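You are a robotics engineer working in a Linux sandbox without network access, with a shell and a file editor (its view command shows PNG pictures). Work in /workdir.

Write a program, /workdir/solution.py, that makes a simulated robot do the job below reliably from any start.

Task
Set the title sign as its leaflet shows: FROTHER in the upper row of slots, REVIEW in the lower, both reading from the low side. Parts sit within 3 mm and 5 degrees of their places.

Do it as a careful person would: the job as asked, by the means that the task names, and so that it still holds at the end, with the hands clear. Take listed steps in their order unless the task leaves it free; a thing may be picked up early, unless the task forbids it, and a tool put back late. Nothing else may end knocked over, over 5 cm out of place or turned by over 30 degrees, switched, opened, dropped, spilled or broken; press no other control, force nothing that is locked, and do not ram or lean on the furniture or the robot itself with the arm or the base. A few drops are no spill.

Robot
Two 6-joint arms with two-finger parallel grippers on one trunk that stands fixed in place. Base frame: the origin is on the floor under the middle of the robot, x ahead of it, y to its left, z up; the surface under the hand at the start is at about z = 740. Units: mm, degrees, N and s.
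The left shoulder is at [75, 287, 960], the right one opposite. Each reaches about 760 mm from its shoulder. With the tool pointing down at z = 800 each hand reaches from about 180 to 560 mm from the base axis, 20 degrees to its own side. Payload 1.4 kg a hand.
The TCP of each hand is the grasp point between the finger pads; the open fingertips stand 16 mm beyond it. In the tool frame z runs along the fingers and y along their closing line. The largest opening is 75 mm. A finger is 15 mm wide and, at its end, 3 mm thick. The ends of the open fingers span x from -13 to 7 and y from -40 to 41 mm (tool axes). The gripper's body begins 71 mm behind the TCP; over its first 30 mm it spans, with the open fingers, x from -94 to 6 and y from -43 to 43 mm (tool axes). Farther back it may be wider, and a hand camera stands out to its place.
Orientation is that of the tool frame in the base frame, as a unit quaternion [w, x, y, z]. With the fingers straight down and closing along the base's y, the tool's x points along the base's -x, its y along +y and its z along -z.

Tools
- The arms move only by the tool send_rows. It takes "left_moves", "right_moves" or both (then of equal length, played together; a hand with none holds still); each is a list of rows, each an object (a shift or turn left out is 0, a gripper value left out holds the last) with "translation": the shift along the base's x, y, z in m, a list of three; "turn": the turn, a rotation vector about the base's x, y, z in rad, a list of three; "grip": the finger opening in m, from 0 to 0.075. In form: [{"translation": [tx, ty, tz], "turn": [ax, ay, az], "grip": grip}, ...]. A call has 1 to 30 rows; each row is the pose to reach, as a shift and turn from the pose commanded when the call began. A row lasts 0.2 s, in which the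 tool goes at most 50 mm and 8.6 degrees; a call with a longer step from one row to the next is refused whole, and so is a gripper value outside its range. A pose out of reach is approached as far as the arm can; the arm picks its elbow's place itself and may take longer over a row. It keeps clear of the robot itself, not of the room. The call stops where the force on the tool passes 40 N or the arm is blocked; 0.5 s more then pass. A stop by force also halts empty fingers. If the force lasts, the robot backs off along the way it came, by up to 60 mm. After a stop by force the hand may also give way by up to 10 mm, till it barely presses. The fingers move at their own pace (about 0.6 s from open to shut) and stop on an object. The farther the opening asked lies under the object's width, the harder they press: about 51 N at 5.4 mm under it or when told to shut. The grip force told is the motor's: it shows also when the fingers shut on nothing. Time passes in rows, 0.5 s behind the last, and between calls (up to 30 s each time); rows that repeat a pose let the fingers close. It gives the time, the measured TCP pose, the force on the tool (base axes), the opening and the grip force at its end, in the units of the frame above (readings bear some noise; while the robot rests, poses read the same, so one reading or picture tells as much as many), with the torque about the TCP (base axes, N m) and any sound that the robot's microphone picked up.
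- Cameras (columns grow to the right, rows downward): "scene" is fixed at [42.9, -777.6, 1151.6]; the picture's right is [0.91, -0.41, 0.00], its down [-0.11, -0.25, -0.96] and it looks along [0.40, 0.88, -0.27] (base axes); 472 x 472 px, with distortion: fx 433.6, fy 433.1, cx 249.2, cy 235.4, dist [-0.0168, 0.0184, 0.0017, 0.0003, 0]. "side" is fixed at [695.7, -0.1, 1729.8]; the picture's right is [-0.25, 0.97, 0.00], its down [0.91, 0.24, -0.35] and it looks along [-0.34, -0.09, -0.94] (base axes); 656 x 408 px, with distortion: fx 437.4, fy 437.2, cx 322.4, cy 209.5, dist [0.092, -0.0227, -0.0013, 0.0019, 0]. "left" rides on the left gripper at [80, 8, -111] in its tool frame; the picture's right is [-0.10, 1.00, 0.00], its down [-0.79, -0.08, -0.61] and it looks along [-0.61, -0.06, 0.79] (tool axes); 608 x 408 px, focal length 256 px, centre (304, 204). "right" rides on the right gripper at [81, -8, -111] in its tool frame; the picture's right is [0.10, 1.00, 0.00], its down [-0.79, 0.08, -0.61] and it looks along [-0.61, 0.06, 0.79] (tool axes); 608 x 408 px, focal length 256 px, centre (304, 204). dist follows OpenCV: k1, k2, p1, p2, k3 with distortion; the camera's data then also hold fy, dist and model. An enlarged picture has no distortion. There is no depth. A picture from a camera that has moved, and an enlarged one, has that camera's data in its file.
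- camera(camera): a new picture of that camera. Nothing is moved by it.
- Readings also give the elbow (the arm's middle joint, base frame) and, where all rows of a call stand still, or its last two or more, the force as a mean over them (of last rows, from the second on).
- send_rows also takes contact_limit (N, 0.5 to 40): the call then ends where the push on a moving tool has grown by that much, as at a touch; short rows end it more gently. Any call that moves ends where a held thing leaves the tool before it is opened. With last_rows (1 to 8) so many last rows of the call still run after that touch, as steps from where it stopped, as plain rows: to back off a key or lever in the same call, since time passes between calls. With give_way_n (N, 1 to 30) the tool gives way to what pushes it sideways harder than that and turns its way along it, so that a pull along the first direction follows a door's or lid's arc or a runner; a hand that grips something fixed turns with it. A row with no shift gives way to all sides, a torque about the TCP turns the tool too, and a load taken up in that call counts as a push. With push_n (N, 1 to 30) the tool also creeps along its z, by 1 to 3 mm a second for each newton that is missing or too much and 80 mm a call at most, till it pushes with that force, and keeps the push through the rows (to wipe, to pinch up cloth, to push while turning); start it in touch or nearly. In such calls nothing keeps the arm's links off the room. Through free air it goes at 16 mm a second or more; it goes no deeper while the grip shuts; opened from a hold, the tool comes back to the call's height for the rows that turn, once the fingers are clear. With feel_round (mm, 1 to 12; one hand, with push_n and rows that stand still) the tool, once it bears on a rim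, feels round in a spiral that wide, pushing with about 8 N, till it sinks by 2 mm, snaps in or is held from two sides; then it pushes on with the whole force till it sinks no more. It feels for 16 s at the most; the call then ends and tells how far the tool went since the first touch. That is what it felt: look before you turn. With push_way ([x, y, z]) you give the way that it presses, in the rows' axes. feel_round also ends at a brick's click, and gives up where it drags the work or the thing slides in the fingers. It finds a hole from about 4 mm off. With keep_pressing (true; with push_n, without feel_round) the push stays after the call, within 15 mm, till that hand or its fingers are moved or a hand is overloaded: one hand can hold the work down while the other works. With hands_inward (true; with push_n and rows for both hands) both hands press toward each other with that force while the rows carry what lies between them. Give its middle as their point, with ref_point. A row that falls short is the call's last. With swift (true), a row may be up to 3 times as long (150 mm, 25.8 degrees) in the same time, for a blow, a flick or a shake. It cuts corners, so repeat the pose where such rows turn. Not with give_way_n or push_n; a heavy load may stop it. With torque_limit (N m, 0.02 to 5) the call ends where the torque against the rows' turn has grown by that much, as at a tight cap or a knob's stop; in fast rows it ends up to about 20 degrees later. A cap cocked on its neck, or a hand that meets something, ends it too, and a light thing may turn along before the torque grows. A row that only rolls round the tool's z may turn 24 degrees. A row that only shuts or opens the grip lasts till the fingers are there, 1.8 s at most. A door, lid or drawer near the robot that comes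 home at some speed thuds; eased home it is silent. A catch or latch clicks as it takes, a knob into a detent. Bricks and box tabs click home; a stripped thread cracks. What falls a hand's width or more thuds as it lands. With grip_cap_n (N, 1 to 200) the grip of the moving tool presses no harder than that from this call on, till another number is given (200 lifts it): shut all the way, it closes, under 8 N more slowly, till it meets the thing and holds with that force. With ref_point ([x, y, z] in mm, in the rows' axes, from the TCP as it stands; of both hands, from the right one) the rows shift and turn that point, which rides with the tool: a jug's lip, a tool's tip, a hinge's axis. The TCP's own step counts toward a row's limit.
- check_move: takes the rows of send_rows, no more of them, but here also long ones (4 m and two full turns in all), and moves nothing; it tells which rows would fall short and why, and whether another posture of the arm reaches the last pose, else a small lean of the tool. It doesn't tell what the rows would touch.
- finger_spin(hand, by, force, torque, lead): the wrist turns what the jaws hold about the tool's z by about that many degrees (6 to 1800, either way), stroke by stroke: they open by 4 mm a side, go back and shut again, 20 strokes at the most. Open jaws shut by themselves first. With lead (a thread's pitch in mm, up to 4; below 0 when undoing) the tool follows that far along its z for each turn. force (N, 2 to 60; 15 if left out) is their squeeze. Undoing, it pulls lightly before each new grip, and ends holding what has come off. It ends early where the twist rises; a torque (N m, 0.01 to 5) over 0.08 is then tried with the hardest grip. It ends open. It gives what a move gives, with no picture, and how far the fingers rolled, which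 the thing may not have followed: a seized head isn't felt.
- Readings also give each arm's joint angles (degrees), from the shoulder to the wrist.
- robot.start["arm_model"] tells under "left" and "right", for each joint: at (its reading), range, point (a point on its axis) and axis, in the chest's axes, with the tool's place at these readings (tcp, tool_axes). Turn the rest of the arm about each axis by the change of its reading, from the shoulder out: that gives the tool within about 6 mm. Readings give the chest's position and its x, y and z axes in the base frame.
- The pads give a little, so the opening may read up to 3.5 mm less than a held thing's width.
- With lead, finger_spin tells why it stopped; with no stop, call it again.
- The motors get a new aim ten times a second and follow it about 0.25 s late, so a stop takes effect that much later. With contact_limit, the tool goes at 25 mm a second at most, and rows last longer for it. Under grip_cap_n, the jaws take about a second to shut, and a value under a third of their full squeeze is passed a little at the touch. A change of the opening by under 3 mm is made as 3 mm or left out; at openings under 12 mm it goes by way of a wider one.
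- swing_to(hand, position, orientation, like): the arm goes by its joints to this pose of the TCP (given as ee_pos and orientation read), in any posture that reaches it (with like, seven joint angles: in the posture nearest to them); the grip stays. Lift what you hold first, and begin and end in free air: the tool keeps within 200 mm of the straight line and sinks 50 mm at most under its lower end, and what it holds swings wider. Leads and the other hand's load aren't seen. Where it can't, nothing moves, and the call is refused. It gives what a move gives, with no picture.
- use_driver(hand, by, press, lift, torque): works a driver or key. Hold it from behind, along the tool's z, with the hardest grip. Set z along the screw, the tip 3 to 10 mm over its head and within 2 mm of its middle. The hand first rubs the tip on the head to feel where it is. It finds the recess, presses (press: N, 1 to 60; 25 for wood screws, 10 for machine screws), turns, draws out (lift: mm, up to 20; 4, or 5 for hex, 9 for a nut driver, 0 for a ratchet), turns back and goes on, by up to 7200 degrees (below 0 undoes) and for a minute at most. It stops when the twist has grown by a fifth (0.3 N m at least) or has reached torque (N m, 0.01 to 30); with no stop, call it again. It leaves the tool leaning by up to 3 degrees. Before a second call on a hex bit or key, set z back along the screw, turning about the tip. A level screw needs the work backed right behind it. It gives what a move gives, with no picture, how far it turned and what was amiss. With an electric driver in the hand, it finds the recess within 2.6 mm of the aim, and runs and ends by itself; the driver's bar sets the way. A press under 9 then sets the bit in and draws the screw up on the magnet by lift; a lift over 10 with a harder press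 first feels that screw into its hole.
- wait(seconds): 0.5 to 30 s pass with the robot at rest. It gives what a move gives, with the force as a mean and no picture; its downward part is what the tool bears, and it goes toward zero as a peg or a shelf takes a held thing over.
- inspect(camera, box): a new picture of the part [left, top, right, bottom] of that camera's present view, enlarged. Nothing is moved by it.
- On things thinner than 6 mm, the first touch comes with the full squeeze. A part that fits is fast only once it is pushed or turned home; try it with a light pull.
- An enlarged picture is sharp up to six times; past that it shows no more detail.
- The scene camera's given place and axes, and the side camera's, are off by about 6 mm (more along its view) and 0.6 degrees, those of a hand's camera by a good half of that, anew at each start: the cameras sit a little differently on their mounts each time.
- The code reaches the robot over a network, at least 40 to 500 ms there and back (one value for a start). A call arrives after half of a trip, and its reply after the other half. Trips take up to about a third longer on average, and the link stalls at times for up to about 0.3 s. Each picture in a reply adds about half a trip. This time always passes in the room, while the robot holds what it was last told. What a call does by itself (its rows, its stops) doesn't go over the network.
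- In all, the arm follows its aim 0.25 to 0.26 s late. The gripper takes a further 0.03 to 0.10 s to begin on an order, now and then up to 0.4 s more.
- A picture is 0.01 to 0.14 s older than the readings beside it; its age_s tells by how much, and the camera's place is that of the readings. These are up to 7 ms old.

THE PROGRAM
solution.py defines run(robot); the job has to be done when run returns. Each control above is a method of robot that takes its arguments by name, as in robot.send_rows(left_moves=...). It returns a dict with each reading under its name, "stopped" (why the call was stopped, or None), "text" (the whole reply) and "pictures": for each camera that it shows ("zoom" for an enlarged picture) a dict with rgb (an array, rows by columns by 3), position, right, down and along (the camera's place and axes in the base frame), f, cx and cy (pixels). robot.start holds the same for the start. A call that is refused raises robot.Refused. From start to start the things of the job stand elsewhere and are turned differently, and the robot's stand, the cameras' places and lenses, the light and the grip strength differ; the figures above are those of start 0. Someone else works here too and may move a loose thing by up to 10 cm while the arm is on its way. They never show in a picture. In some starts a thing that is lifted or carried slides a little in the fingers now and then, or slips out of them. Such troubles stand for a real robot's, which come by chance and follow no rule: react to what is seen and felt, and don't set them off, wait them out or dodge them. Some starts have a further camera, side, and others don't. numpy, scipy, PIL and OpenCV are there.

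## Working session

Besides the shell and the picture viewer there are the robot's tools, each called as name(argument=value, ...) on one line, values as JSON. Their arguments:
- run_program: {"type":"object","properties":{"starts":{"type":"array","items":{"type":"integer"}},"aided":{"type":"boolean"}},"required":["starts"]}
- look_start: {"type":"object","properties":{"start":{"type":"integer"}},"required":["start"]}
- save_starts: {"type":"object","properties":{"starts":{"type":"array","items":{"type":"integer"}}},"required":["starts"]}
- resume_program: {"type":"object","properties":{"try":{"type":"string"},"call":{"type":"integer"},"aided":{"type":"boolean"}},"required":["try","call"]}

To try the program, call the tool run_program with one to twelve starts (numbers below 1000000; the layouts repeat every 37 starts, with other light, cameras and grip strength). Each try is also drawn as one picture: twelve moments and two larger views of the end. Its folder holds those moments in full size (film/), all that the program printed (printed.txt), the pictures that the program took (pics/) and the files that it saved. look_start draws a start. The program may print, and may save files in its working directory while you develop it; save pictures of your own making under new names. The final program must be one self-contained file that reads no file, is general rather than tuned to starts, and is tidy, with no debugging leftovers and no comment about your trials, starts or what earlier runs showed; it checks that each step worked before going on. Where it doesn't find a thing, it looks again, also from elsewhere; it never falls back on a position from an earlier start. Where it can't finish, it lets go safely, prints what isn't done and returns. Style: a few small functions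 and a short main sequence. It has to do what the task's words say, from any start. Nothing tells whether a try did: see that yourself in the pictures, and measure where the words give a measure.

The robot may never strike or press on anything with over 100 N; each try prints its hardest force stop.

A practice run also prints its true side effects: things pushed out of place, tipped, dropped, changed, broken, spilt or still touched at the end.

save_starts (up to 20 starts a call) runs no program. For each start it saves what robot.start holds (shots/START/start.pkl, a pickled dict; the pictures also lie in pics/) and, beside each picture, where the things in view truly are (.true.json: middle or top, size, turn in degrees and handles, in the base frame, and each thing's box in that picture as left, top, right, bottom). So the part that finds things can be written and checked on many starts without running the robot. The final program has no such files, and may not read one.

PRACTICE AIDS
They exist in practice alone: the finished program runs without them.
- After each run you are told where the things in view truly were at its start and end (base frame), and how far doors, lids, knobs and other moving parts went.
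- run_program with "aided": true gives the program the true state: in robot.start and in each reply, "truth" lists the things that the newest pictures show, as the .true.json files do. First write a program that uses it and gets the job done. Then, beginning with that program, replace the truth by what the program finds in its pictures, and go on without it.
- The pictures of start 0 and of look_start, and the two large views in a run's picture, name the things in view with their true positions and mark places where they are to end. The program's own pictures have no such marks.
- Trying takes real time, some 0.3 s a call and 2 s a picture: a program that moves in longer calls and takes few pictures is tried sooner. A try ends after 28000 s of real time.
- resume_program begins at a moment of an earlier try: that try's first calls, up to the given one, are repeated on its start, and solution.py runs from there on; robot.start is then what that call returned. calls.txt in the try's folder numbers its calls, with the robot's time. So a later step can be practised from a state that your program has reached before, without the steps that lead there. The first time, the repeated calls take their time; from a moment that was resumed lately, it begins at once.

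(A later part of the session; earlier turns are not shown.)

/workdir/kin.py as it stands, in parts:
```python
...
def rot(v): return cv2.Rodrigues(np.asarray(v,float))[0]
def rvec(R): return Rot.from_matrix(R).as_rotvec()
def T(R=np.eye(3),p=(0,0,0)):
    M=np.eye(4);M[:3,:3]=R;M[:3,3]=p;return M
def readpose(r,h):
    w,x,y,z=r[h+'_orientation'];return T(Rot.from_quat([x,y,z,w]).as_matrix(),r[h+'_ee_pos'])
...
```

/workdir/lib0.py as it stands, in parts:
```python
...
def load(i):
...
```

View /workdir/v/a.jpg

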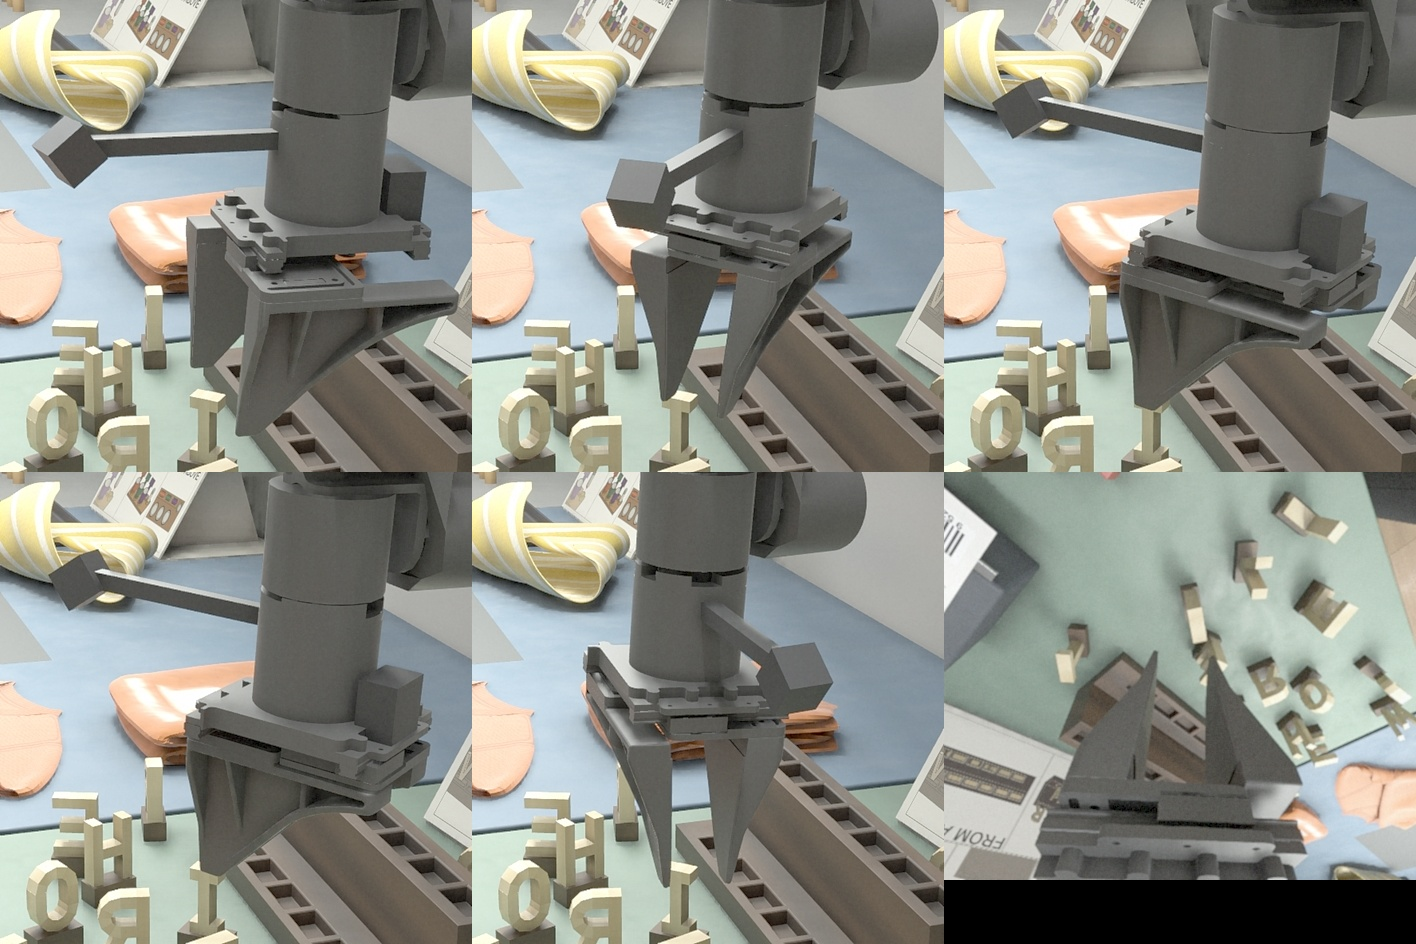

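```bash
cd /workdir; cat > t2.py <<'E'
import pickle,cv2,numpy as np
def proj(c,p):
    d=np.array(p)-c['position'];z=d@c['along'];return np.stack([c['cx']+c['f']*(d@c['right'])/z,c['cy']+c['f']*(d@c['down'])/z],-1)
best={};allL=[]
for s in (0,9,10):
    d=pickle.load(open(f'runs/006_start{s}/z.pkl','rb'))['out']
    for o in d:
        t=o['tag']
        if isinstance(t,dict) and 'letter' in t['name']:
            allL.append((s,t,o['pic']))
            a=np.radians(t['yaw']);u=np.array([np.cos(a),np.sin(a),0]);n=np.array([u[1],-u[0],0]);v=o['pic']['position']-t['centre'];v[2]=0;dist=np.linalg.norm(v);v/=dist
            best.setdefault(t['name'][0],[]).append((abs(n@v),s,t,o['pic'],u,n*np.sign(n@v)))
pickle.dump(allL,open('letters.pkl','wb'))
ims=[]
for k,l in best.items():
    l.sort(key=lambda x:-x[0])
    for sc,s,t,p,u,n in l[:2 if k in 'frew' else 1]:
        X,Z=np.meshgrid(np.arange(-30,30,1/6),np.arange(78,-12,-1/6))
        P=np.array([*t['centre'][:2],740])+n*6+X[...,None]*u+Z[...,None]*[0,0,1]
        uv=proj(p,P).astype(np.float32)-0.5
        im=cv2.remap(p['rgb'][:,:,::-1],uv[...,0],uv[...,1],cv2.INTER_CUBIC)
        for x in range(0,360,30): im[::6,x]=(0,0,255)
        for y in range(18,540,30): im[y,::6]=(0,0,255)
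        cv2.putText(im,f'{k} {s} {sc:.2f}',(5,20),0,0.7,(255,255,255),2);ims.append(im)
cv2.imwrite('v/a.jpg',np.vstack([np.hstack(ims[j*5:j*5+5]) for j in range(3)]),[1,93])
E
python3 t2.py
```

```text
(no output)
```

View /workdir/v/a.jpg

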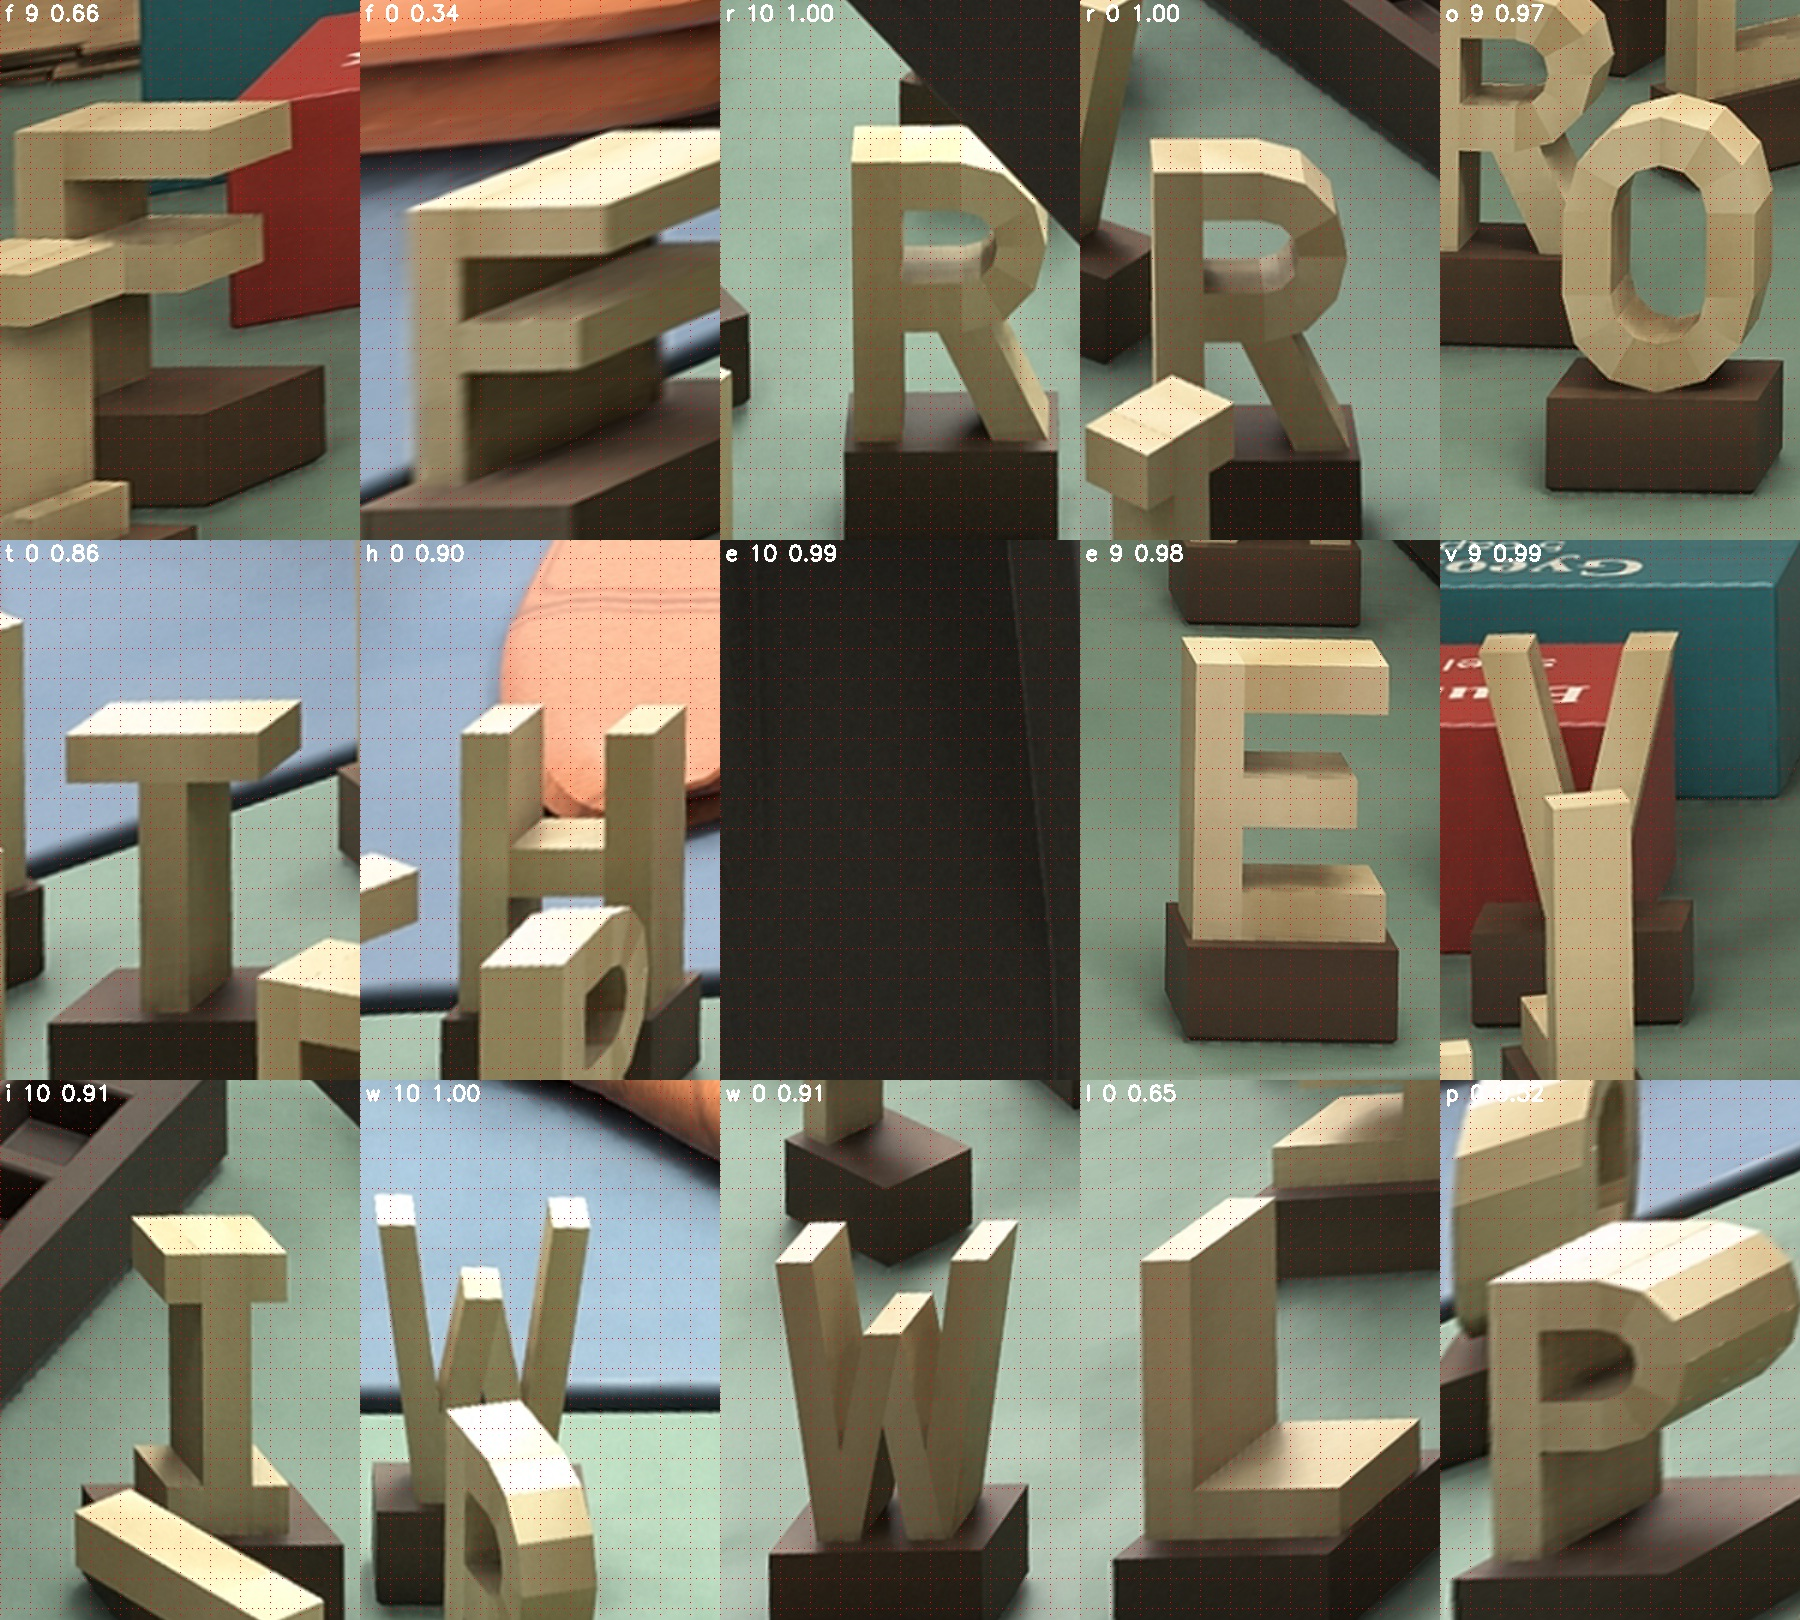

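```bash
cd /workdir; cat > t3.py <<'E'
import pickle,cv2,numpy as np
def proj(c,p):
    d=np.array(p)-c['position'];z=d@c['along'];return np.stack([c['cx']+c['f']*(d@c['right'])/z,c['cy']+c['f']*(d@c['down'])/z],-1)
gam=lambda x:(255*np.clip(x/160.,0,1)**0.6).astype(np.uint8)
ims=[];raw=[]
for s in (9,10):
    d=pickle.load(open(f'runs/006_start{s}/z.pkl','rb'))['out']
    o=[o for o in d if isinstance(o['tag'],dict) and 'base' in o['tag']['name']]
    t=o[0]['tag'];a=np.radians(t['yaw']);u=np.array([np.cos(a),np.sin(a),0]);v=np.array([-u[1],u[0],0])
    X,Y=np.meshgrid(np.arange(-175,175,1/5),np.arange(60,-60,-1/5))
    P=np.array([*t['centre'][:2],822])+X[...,None]*u+Y[...,None]*v
    im=np.zeros((*X.shape,3),np.uint8)
    for k in o:
        if k['cam']=='side':
            uv=proj(k['pic'],P).astype(np.float32)-0.5
            x=cv2.remap(k['pic']['rgb'][:,:,::-1],uv[...,0],uv[...,1],cv2.INTER_LINEAR);im=np.where(x>0,x,im)
        elif s==10: raw.append(gam(k['pic']['rgb'][:,:,::-1]))
    im=gam(im)
    for x in range(25,1750,50): im[::6,x]=(0,0,255)
    for y in range(0,600,50): im[y,::6]=(0,0,255)
    if s==9: ims.append(im)
ims.append(cv2.resize(np.hstack(raw),(1750,583)))
cv2.imwrite('v/a.jpg',np.vstack(ims),[1,90])
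E
python3 t3.py
```

```text
(no output)
```

View /workdir/v/a.jpg

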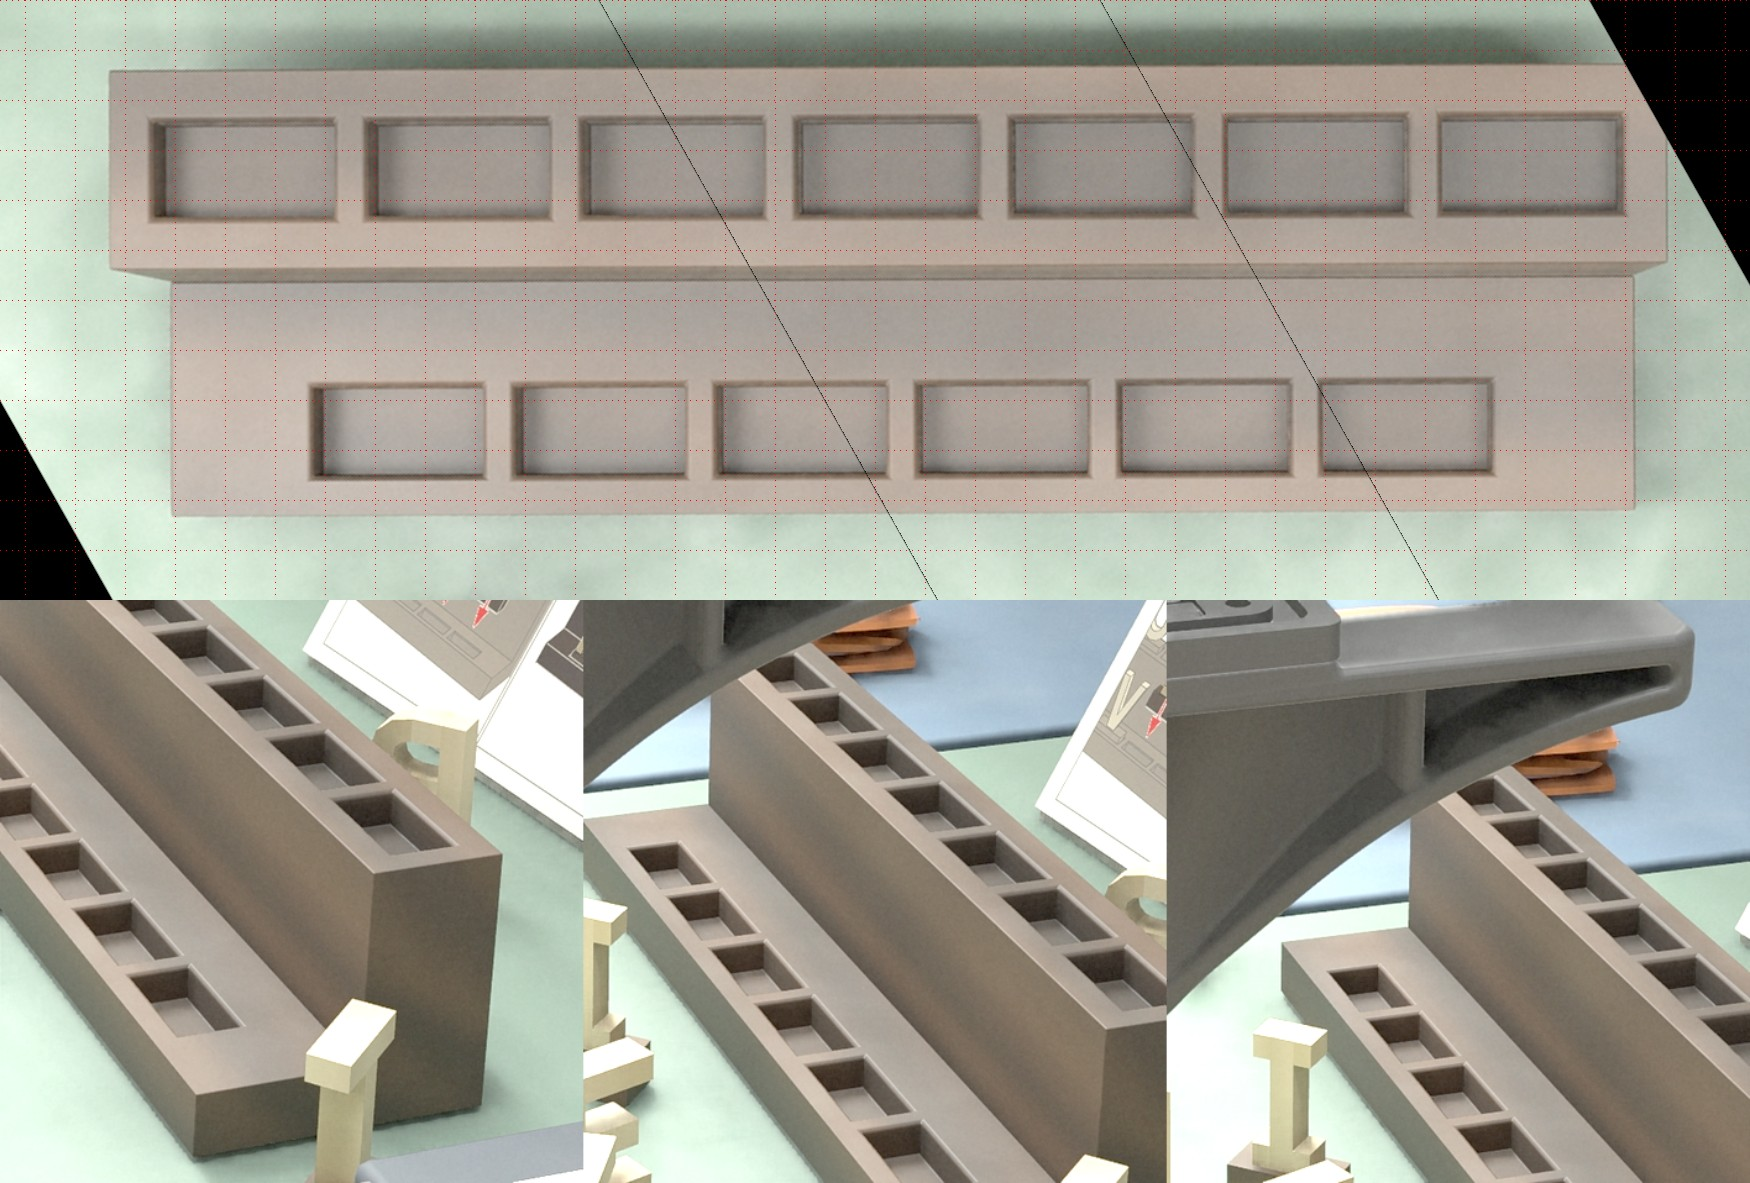

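```bash
cd /workdir; cat > vis0.py <<'E'
import numpy as np, cv2
from scipy.spatial import ConvexHull
from kin import rot,rvec,T
inv=np.linalg.inv
def apply(M,p): return p@M[:3,:3].T+M[:3,3]
def twist(d): return T(rot(d[3:]),d[:3])
def box(x0,x1,y0,y1,z0,z1): return np.array([[x,y,z] for x in(x0,x1) for y in(y0,y1) for z in(z0,z1)],float)
class Solid:
    def __init__(s,pieces,spacing):
        s.pieces=pieces;s.corners=np.vstack(pieces);hulls=[ConvexHull(p) for p in pieces]
        faces=[np.unique(h.equations.round(5)+0.0,axis=0) for h in hulls];most=max(map(len,faces))
        s.planes=np.array([np.vstack([f]+[f[:1]]*(most-len(f))) for f in faces],np.float32)
        rows=[]
        for h in hulls:
            for i,near in enumerate(h.neighbors):
                for k,j in enumerate(near):
                    n1,n2=h.equations[[i,j],:3]
                    if j>i and n1@n2<0.95:
                        a,b=h.points[np.delete(h.simplices[i],k)];L=np.linalg.norm(b-a);n=max(1,round(L/spacing))
                        rows+=[(a+(b-a)*(m+.5)/n,(b-a)/L,n1,n2) for m in range(n)]
        p,t,n1,n2=np.array(rows).transpose(1,0,2)
        c=(n1*n2).sum(1,keepdims=True);s1=np.sqrt(1-c*c)
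        keep=(s.gap(p+.05*n1-.2*(n2-c*n1)/s1)>0)&(s.gap(p+.05*n2-.2*(n1-c*n2)/s1)>0)
        s.points,s.tangents,s.n1,s.n2=p[keep],t[keep],n1[keep],n2[keep]
    def heights(s,p): return (p.astype(np.float32)@s.planes[...,:3].reshape(-1,3).T).reshape(len(p),*s.planes.shape[:2])+s.planes[...,3]
    def gap(s,p): return s.heights(p).max(2).min(1)
    def hides(s,p,eye):
        d=eye-p;p=p+d*(0.4/np.linalg.norm(d,axis=1,keepdims=True))
        a=s.heights(p);b=s.heights(eye[None]);t=a/(a-b+1e-9)
        enter=np.where(a>0,np.where(b>0,2,t),0).max(2);leave=np.where((a<=0)&(b>0),t,1).min(2)
        return (enter<leave).any(1)
def base_solid(low=20,step=5,yu=25,yl=-27,w=18.6,d=10.1,pitch=43,depth=12,spacing=5):
    P=[]
    for n,y,y0,y1,top in((7,yu,step,45,82),(6,yl,-45,step,low)):
        P+=[box(-156,156,y0,y1,0,top-depth),box(-156,156,y0,y-d,top-depth,top),box(-156,156,y+d,y1,top-depth,top)]
        xs=[-156]+[(i-(n-1)/2)*pitch+s*w for i in range(n) for s in(-1,1)]+[156]
        P+=[box(a,b,y-d,y+d,top-depth,top) for a,b in zip(xs[::2],xs[1::2])]
    return Solid(P,spacing)
def stroke(*xz): return np.array([[x,y,16+z] for x,z in xz for y in(-6,6)],float)
def bar(x0,x1,z0,z1): return stroke((x0,z0),(x1,z0),(x1,z1),(x0,z1))
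def arc(x,z,r,a0,a1):
    A=np.radians(np.arange(a0,a1+1,30))
    return [stroke(*[(x+q*np.cos(a),z+q*np.sin(a)) for a in A[i:i+2] for q in(r,r-8)]) for i in range(len(A)-1)]
def slant(top,bottom,w,z=46): return stroke((top,z),(top+w,z),(bottom+w,0),(bottom,0))
def glyphs():
    stem=bar(-16,-8,0,46);F=[stem,bar(-8,16,38,46),bar(-8,11,19,27)];P=[stem,bar(-8,2.5,38,46),bar(-8,2.5,19,27)]+arc(2.5,32.5,13.5,-90,90)
    mirror=lambda L:L+[p*[-1,1,1] for p in L]
    return dict(F=F,E=F+[bar(-8,16,0,8)],P=P,R=P+[slant(-3,7,9,21)],L=[stem,bar(-8,16,0,8)],T=[bar(-16,16,38,46),bar(-4,4,0,38)],
      H=mirror([stem])+[bar(-8,8,19,27)],I=[bar(-10,10,0,8),bar(-4,4,8,38),bar(-10,10,38,46)],
      O=arc(0,30,16,0,180)+arc(0,16,16,180,360)+mirror([bar(8,16,16,30)]),V=mirror([slant(-16,-4.4,8.8)]),W=mirror([slant(-17.5,-11,6.6),slant(-3.3,-11,6.6,34)]))
LET={k:Solid(v+[box(-17.5,17.5,-9,9,0,16)],2.5) for k,v in glyphs().items()}
class View:
    def __init__(s,pic):
        s.rgb=pic['rgb'];s.f=pic['f'];s.c=np.array([pic['cx'],pic['cy']])-.5
        R=np.column_stack([pic['right'],pic['down'],pic['along']]);u,_,v=np.linalg.svd(R);s.read=T(u@v,pic['position']);s.pose=s.read
        g=cv2.GaussianBlur(np.log(s.rgb.astype(np.float32)+20),(0,0),0.8)
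        s.grad=[cv2.Sobel(g,-1,1,0)/8,cv2.Sobel(g,-1,0,1)/8];s.size=np.array(s.rgb.shape[1::-1])
        s.noise=np.median(np.linalg.norm(s.grad[0],axis=2))
        s.free=np.ones(s.rgb.shape[:2],np.uint8)
    def pixels(s,p): return p[...,:2]/np.maximum(p[...,2:],1)*s.f+s.c
def sample(im,uv):
    m=uv.astype(np.float32).reshape(len(uv),-1,2)
    return cv2.remap(im,m,None,cv2.INTER_LINEAR).reshape(*uv.shape[:-1],*im.shape[2:])
def outline(v,solid,M,others=()):
    """M: body in camera; returns idx, uv, normal"""
    eye=inv(M)[:3,3];d=eye-solid.points
    i=np.flatnonzero(((d*solid.n1).sum(1)>0)|((d*solid.n2).sum(1)>0))
    i=i[sample(v.free,v.pixels(apply(M,solid.points[i]))[None])[0]>0] if len(i) else i
    i=i[~solid.hides(solid.points[i],eye)]
    for o,N in others:
        K=inv(N);i=i[~o.hides(apply(K@M,solid.points[i]),K[:3,3])]
    uv=v.pixels(apply(M,solid.points[i]));t=v.pixels(apply(M,solid.points[i]+solid.tangents[i]))-uv
    return i,uv,t[:,::-1]*[1,-1]/np.linalg.norm(t,axis=1,keepdims=True)
def profile(v,uv,n,reach):
    s=np.arange(-reach-1,reach+2);t=n[:,::-1]*[1,-1]
    P=uv[:,None,None]+s[:,None,None]*n[:,None,None]+np.array([-1.5,0,1.5])[:,None]*t[:,None,None]
    gx,gy=(sample(g,P).mean(2) for g in v.grad)
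    across=np.linalg.norm(gx*n[:,None,:1]+gy*n[:,None,1:],axis=2);along=np.linalg.norm(gx*t[:,None,:1]+gy*t[:,None,1:],axis=2)
    a,b,c=across[:,:-2],across[:,1:-1],across[:,2:]
    e=np.maximum(b-1.5*along[:,1:-1]-v.noise,0)
    return s[1:-1]+np.clip((a-c)/(2*(a-2*b+c)-1e-9),-.5,.5),np.where((b>a)&(b>=c),e/(e+0.02),0)
def jac(v,p,n):
    z=p[:,2:];g=v.f/z*np.c_[n,-(n*p[:,:2]).sum(1,keepdims=True)/z]
    return g
def refine(v,solid,M,sig,reaches=(10,5,3),others=()):
    M0=M;W=np.diag(1/np.square(sig))
    for reach in reaches:
        i,uv,n=outline(v,solid,M,others)
        if len(i)<10: return M,0,0
        off,st=profile(v,uv,n,reach);p=solid.points[i]
        g=jac(v,apply(M,p),n)@M[:3,:3];Jm=np.c_[g,np.cross(p,g)]
        D=inv(M0)@M;e0=np.r_[D[:3,3],rvec(D[:3,:3])];d=np.zeros(6)
        for s in np.geomspace(reach/2,max(reach/5,.7),6):
            r=off-(Jm@d)[:,None];w=st*np.exp(-.5*(r/s)**2);w/=w.sum(1,keepdims=True)+.15
            ws=w.sum(1)/s**2/4
            d=np.linalg.solve(Jm.T*ws@Jm+W,Jm.T@((w*off).sum(1)/s**2/4)-W@e0)
        M=M@twist(d)
    r=off-(Jm@d)[:,None]
    return M,(st*np.exp(-.5*r**2)).max(1).mean(),len(i)
def edge_maps(v,k):
    g=cv2.resize(np.log(v.rgb.astype(np.float32)+20),None,fx=1/k,fy=1/k,interpolation=cv2.INTER_AREA)
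    gx,gy=cv2.Sobel(g,-1,1,0)/8,cv2.Sobel(g,-1,0,1)/8;out=[]
    for a in np.arange(8)*np.pi/8:
        c,s=np.float32(np.cos(a)),np.float32(np.sin(a))
        e=np.maximum(np.linalg.norm(gx*c+gy*s,axis=2)-1.5*np.linalg.norm(gy*c-gx*s,axis=2),0);e=e/(e+.03)
        out.append(cv2.GaussianBlur(e,(0,0),.8)-cv2.GaussianBlur(e,(0,0),5))
    return np.array(out)
def search(v,solid,M,span=7,k=3,top=4):
    E=edge_maps(v,k);R=int(v.f*np.radians(span)/k);E=np.pad(E,((0,0),(R,R),(R,R)));res=[]
    for roll in np.radians([-4,-2,0,2,4]):
      for dz in(-10,0,10):
        N=T(rot([0,0,roll]),[0,0,dz])@M
        i,uv,n=outline(v,solid,N);b=np.round(np.arctan2(n[:,1],n[:,0])/np.pi*8).astype(int)%8
        S=np.zeros((2*R+1,2*R+1),np.float32)
        for (x,y),o in zip(np.clip(((uv+.5)/k).astype(int),0,v.size//k-1),b): S+=E[o,y:y+2*R+1,x:x+2*R+1]
        y,x=np.unravel_index(S.argmax(),S.shape);c=uv.mean(0)-v.c;a=np.r_[c,v.f];bb=a+[(x-R)*k,(y-R)*k,0]
        res.append((S.max(),T(rot(np.cross(a,bb)/np.linalg.norm(a)/np.linalg.norm(bb)))@N))
    res.sort(key=lambda x:-x[0]);return [r[1] for r in res[:top]]
def draw(v,solid,M,im=None,col=(0,0,255),others=()):
    if im is None: im=(255*(v.rgb[:,:,::-1]/255.)**0.6).astype(np.uint8).copy()
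    for x,y in outline(v,solid,M,others)[1]: cv2.circle(im,(int(x*16),int(y*16)),10,col,-1,cv2.LINE_AA,4)
    return im
def gripper(w):
    P=[box(-94,12,-48,48,-100,-71)]
    for s in(-1,1): P.append(np.array([[x,s*(w/2+y),z] for x,y,z in[(7,0,16),(-13,0,16),(7,3,16),(-13,3,16),(12,0,-71),(12,27,-71),(-90,0,-71),(-90,27,-71)]]))
    return P
def mask_gripper(v,M,w):
    m=np.zeros_like(v.free)
    for p in gripper(w): cv2.fillConvexPoly(m,cv2.convexHull(v.pixels(apply(M,p)).astype(np.int32)),1)
    k=int(v.f/256*8)*2+1;v.free=1-cv2.dilate(m,np.ones((k,k),np.uint8))
def planar(x,y,yaw,z=740): return T(rot([0,0,np.radians(yaw)]),[x,y,z])
E
cat > t4.py <<'E'
import pickle,sys,time
from vis0 import *
from kin import *
np.set_printoptions(precision=2,suppress=True,linewidth=200)
B=base_solid();print(len(B.points))
res={}
for s in (0,9,10):
    D=pickle.load(open(f'runs/006_start{s}/z.pkl','rb'));t=[t for t in D['start']['truth'] if 'base' in t['name']][0];BP=planar(*t['centre'][:2],t['yaw']);ims=[];res[s]=[]
    for o in D['out']:
        if o['tag']!='handzoom':continue
        t0=time.time();v=View(o['pic']);h=o['cam'];mask_gripper(v,inv(v.read)@readpose(o['r'],h),75)
        M0=inv(v.read)@BP
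        M,q,n=max((refine(v,B,M,[30,30,30,.1,.1,.1]) for M in search(v,B,M0)),key=lambda x:x[1]*x[2]**.5)
        C=BP@inv(M);E=C@inv(v.read);P=readpose(o['r'],h)
        if s==0:print(s,h,'q%.2f'%q,n,'dr',np.degrees(rvec(E[:3,:3])),'dtcp',(E@P-P)[:3,3],np.array(o['r'][h+'_joint angles'])[J],'%.1fs'%(time.time()-t0))
        res[s].append((h,C,v.read,o['r'],q,n,o['cmd']))
        ims.append(draw(v,B,M))
    if s==0: cv2.imwrite('v/a.jpg',np.vstack([np.hstack(ims[j*3:j*3+3]) for j in range(3)]),[1,90])
pickle.dump(res,open('cal.pkl','wb'))
E
OMP_NUM_THREADS=1 python3 t4.py
```

```text
742
0 left q0.57 164 dr [4.54 7.06 0.87] dtcp [  0.32   3.55 -14.35] [ 33.3  38.7  85.5  13.  124.4  25.1] 0.1s
0 left q0.52 162 dr [ 3.76  8.05 -1.2 ] dtcp [ -1.1   13.17 -15.17] [ 33.2  54.6  56.   26.3 108.4  16.9] 0.1s
0 left q0.52 322 dr [ 3.58  4.61 -3.32] dtcp [  3.13 -23.35 -16.06] [ 47.8  59.5  36.   59.9 130.9  57. ] 0.1s
0 left q0.66 450 dr [ 1.11  3.65 -1.4 ] dtcp [  0.11   4.73 -12.38] [ 15.8  43.2  71.5  32.2  53.1 -35.2] 0.1s
0 left q0.25 368 dr [-1.11 -3.43 -1.49] dtcp [-0.4   0.11 31.19] [ 14.8  61.4  24.7  76.   54.6 -49.8] 0.1s
0 left q0.58 333 dr [ 3.14  3.04 -1.56] dtcp [  7.33  10.18 -15.02] [ 31.9  48.9  68.5  20.3  76.9 -20.7] 0.1s
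0 left q0.57 239 dr [  5.41 -12.91  -0.84] dtcp [-13.86  -2.24   8.35] [ 30.5  57.9  28.6  69.3 102.3  47.3] 0.1s
0 left q0.60 196 dr [ 2.63  5.19 -1.41] dtcp [ -1.8   10.89 -15.64] [26.7 57.  46.4 47.5 99.6  4.1] 0.1s
0 left q0.50 253 dr [6.14 6.66 3.22] dtcp [  1.32   8.31 -16.89] [ 39.9  50.8  59.8  33.7 120.3  39.2] 0.1s
0 left q0.69 509 dr [ 2.03  4.17 -1.53] dtcp [ -1.29   8.05 -12.38] [21.7 41.2 63.2 43.4 76.7 -3.7] 0.1s
0 left q0.68 233 dr [ 2.78  5.14 -1.23] dtcp [  2.69  12.86 -15.57] [ 32.   51.9  49.9  53.8 115.3  59.9] 0.1s
0 left q0.40 354 dr [ 2.38  5.94 -5.03] dtcp [ -3.85 -18.06 -17.21] [ 31.5  30.7 100.6  -3.2 100.1   9.8] 0.1s
0 left q0.39 394 dr [ 3.09  5.96 -2.49] dtcp [ -5.61 -23.36 -16.09] [ 29.2  25.1 109.9  -9.   97.    1.3] 0.1s
0 left q0.64 468 dr [ 1.68  3.58 -1.6 ] dtcp [  1.83   6.79 -16.02] [ 18.2  33.7  91.5   9.7  57.7 -27.9] 0.1s
0 left q0.43 255 dr [ 2.97  8.13 -2.47] dtcp [ -1.35 -14.3  -14.39] [31.6 42.9 81.5  2.5 84.9 -9.9] 0.1s
0 left q0.71 486 dr [ 2.06  4.69 -1.53] dtcp [ -0.97   6.86 -12.69] [ 21.7  37.9  66.3  48.4  81.  -18.7] 0.1s
0 right q0.78 208 dr [-0.32 -0.34  1.41] dtcp [ 4.77  2.85 -0.19] [ 29.7  19.4 107.1   8.6 111.2  23.8] 0.1s
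0 right q0.63 272 dr [-0.63 -1.19  0.97] dtcp [ 1.83  4.81 -0.82] [35.2 35.6 81.5 18.1 95.  -5.4] 0.1s
0 right q0.76 146 dr [-0.6  -0.31  1.2 ] dtcp [ 4.41  2.11 -2.11] [ 38.1  53.3  62.   14.4 110.6  17.2] 0.1s
0 right q0.61 319 dr [-0.13 -2.28  1.43] dtcp [-1.04  6.69 -2.19] [ 22.2  53.3  52.6  43.4  69.5 -34.1] 0.1s
0 right q0.54 150 dr [-0.86  0.12  0.18] dtcp [ 1.16  5.61 -2.74] [ 25.2  54.7  48.8  60.9 123.5  78.7] 0.1s
0 right q0.70 257 dr [-0.51 -2.08  0.79] dtcp [-0.49  5.14 -0.23] [ 27.3  43.6  63.4  35.3  69.9 -14. ] 0.1s
0 right q0.65 252 dr [ 0.56 -0.21  1.31] dtcp [ 2.4   0.63 -4.5 ] [ 31.4  54.5  44.4  63.1 120.8  69.3] 0.1s
0 right q0.75 301 dr [ 0.7  -0.7   1.98] dtcp [ 1.81  4.15 -5.44] [ 28.7  52.2  41.8  62.1 102.1  23.3] 0.1s
0 right q0.64 184 dr [-0.24 -0.12  0.84] dtcp [ 4.99 -1.56 -5.66] [ 34.9  55.6  52.4  46.3 134.5  55.3] 0.1s
0 right q0.71 222 dr [-0.12 -0.23  1.46] dtcp [ 3.17  4.89 -4.58] [ 32.2  44.7  65.6  38.6 112.   40.1] 0.1s
0 right q0.68 194 dr [-0.03  0.04  1.  ] dtcp [ 4.95 -0.52 -4.92] [ 33.5  52.2  56.   45.3 127.8  52.2] 0.1s
0 right q0.67 417 dr [-0.44 -2.39  1.05] dtcp [-1.91  6.66  1.62] [ 16.4  28.6  98.4   8.4  58.1 -30.7] 0.1s
0 right q0.74 210 dr [-0.2  -0.97  1.67] dtcp [ 4.53  2.39 -0.54] [23.7 30.5 97.2  3.7 93.9  9.8] 0.1s
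0 right q0.69 256 dr [-0.47 -0.63  1.21] dtcp [ 2.91  5.21 -0.09] [ 38.   30.2  97.6   0.8 102.2   5.2] 0.1s
0 right q0.66 351 dr [-0.1  -2.52  1.09] dtcp [-2.15  6.55  0.57] [ 18.6  42.9  74.3  24.9  53.6 -30. ] 0.1s
0 right q0.73 245 dr [-0.51  0.02  0.69] dtcp [ 5.4   3.36 -2.96] [ 42.4  38.1  76.8  29.6 126.4  46.3] 0.1s
```

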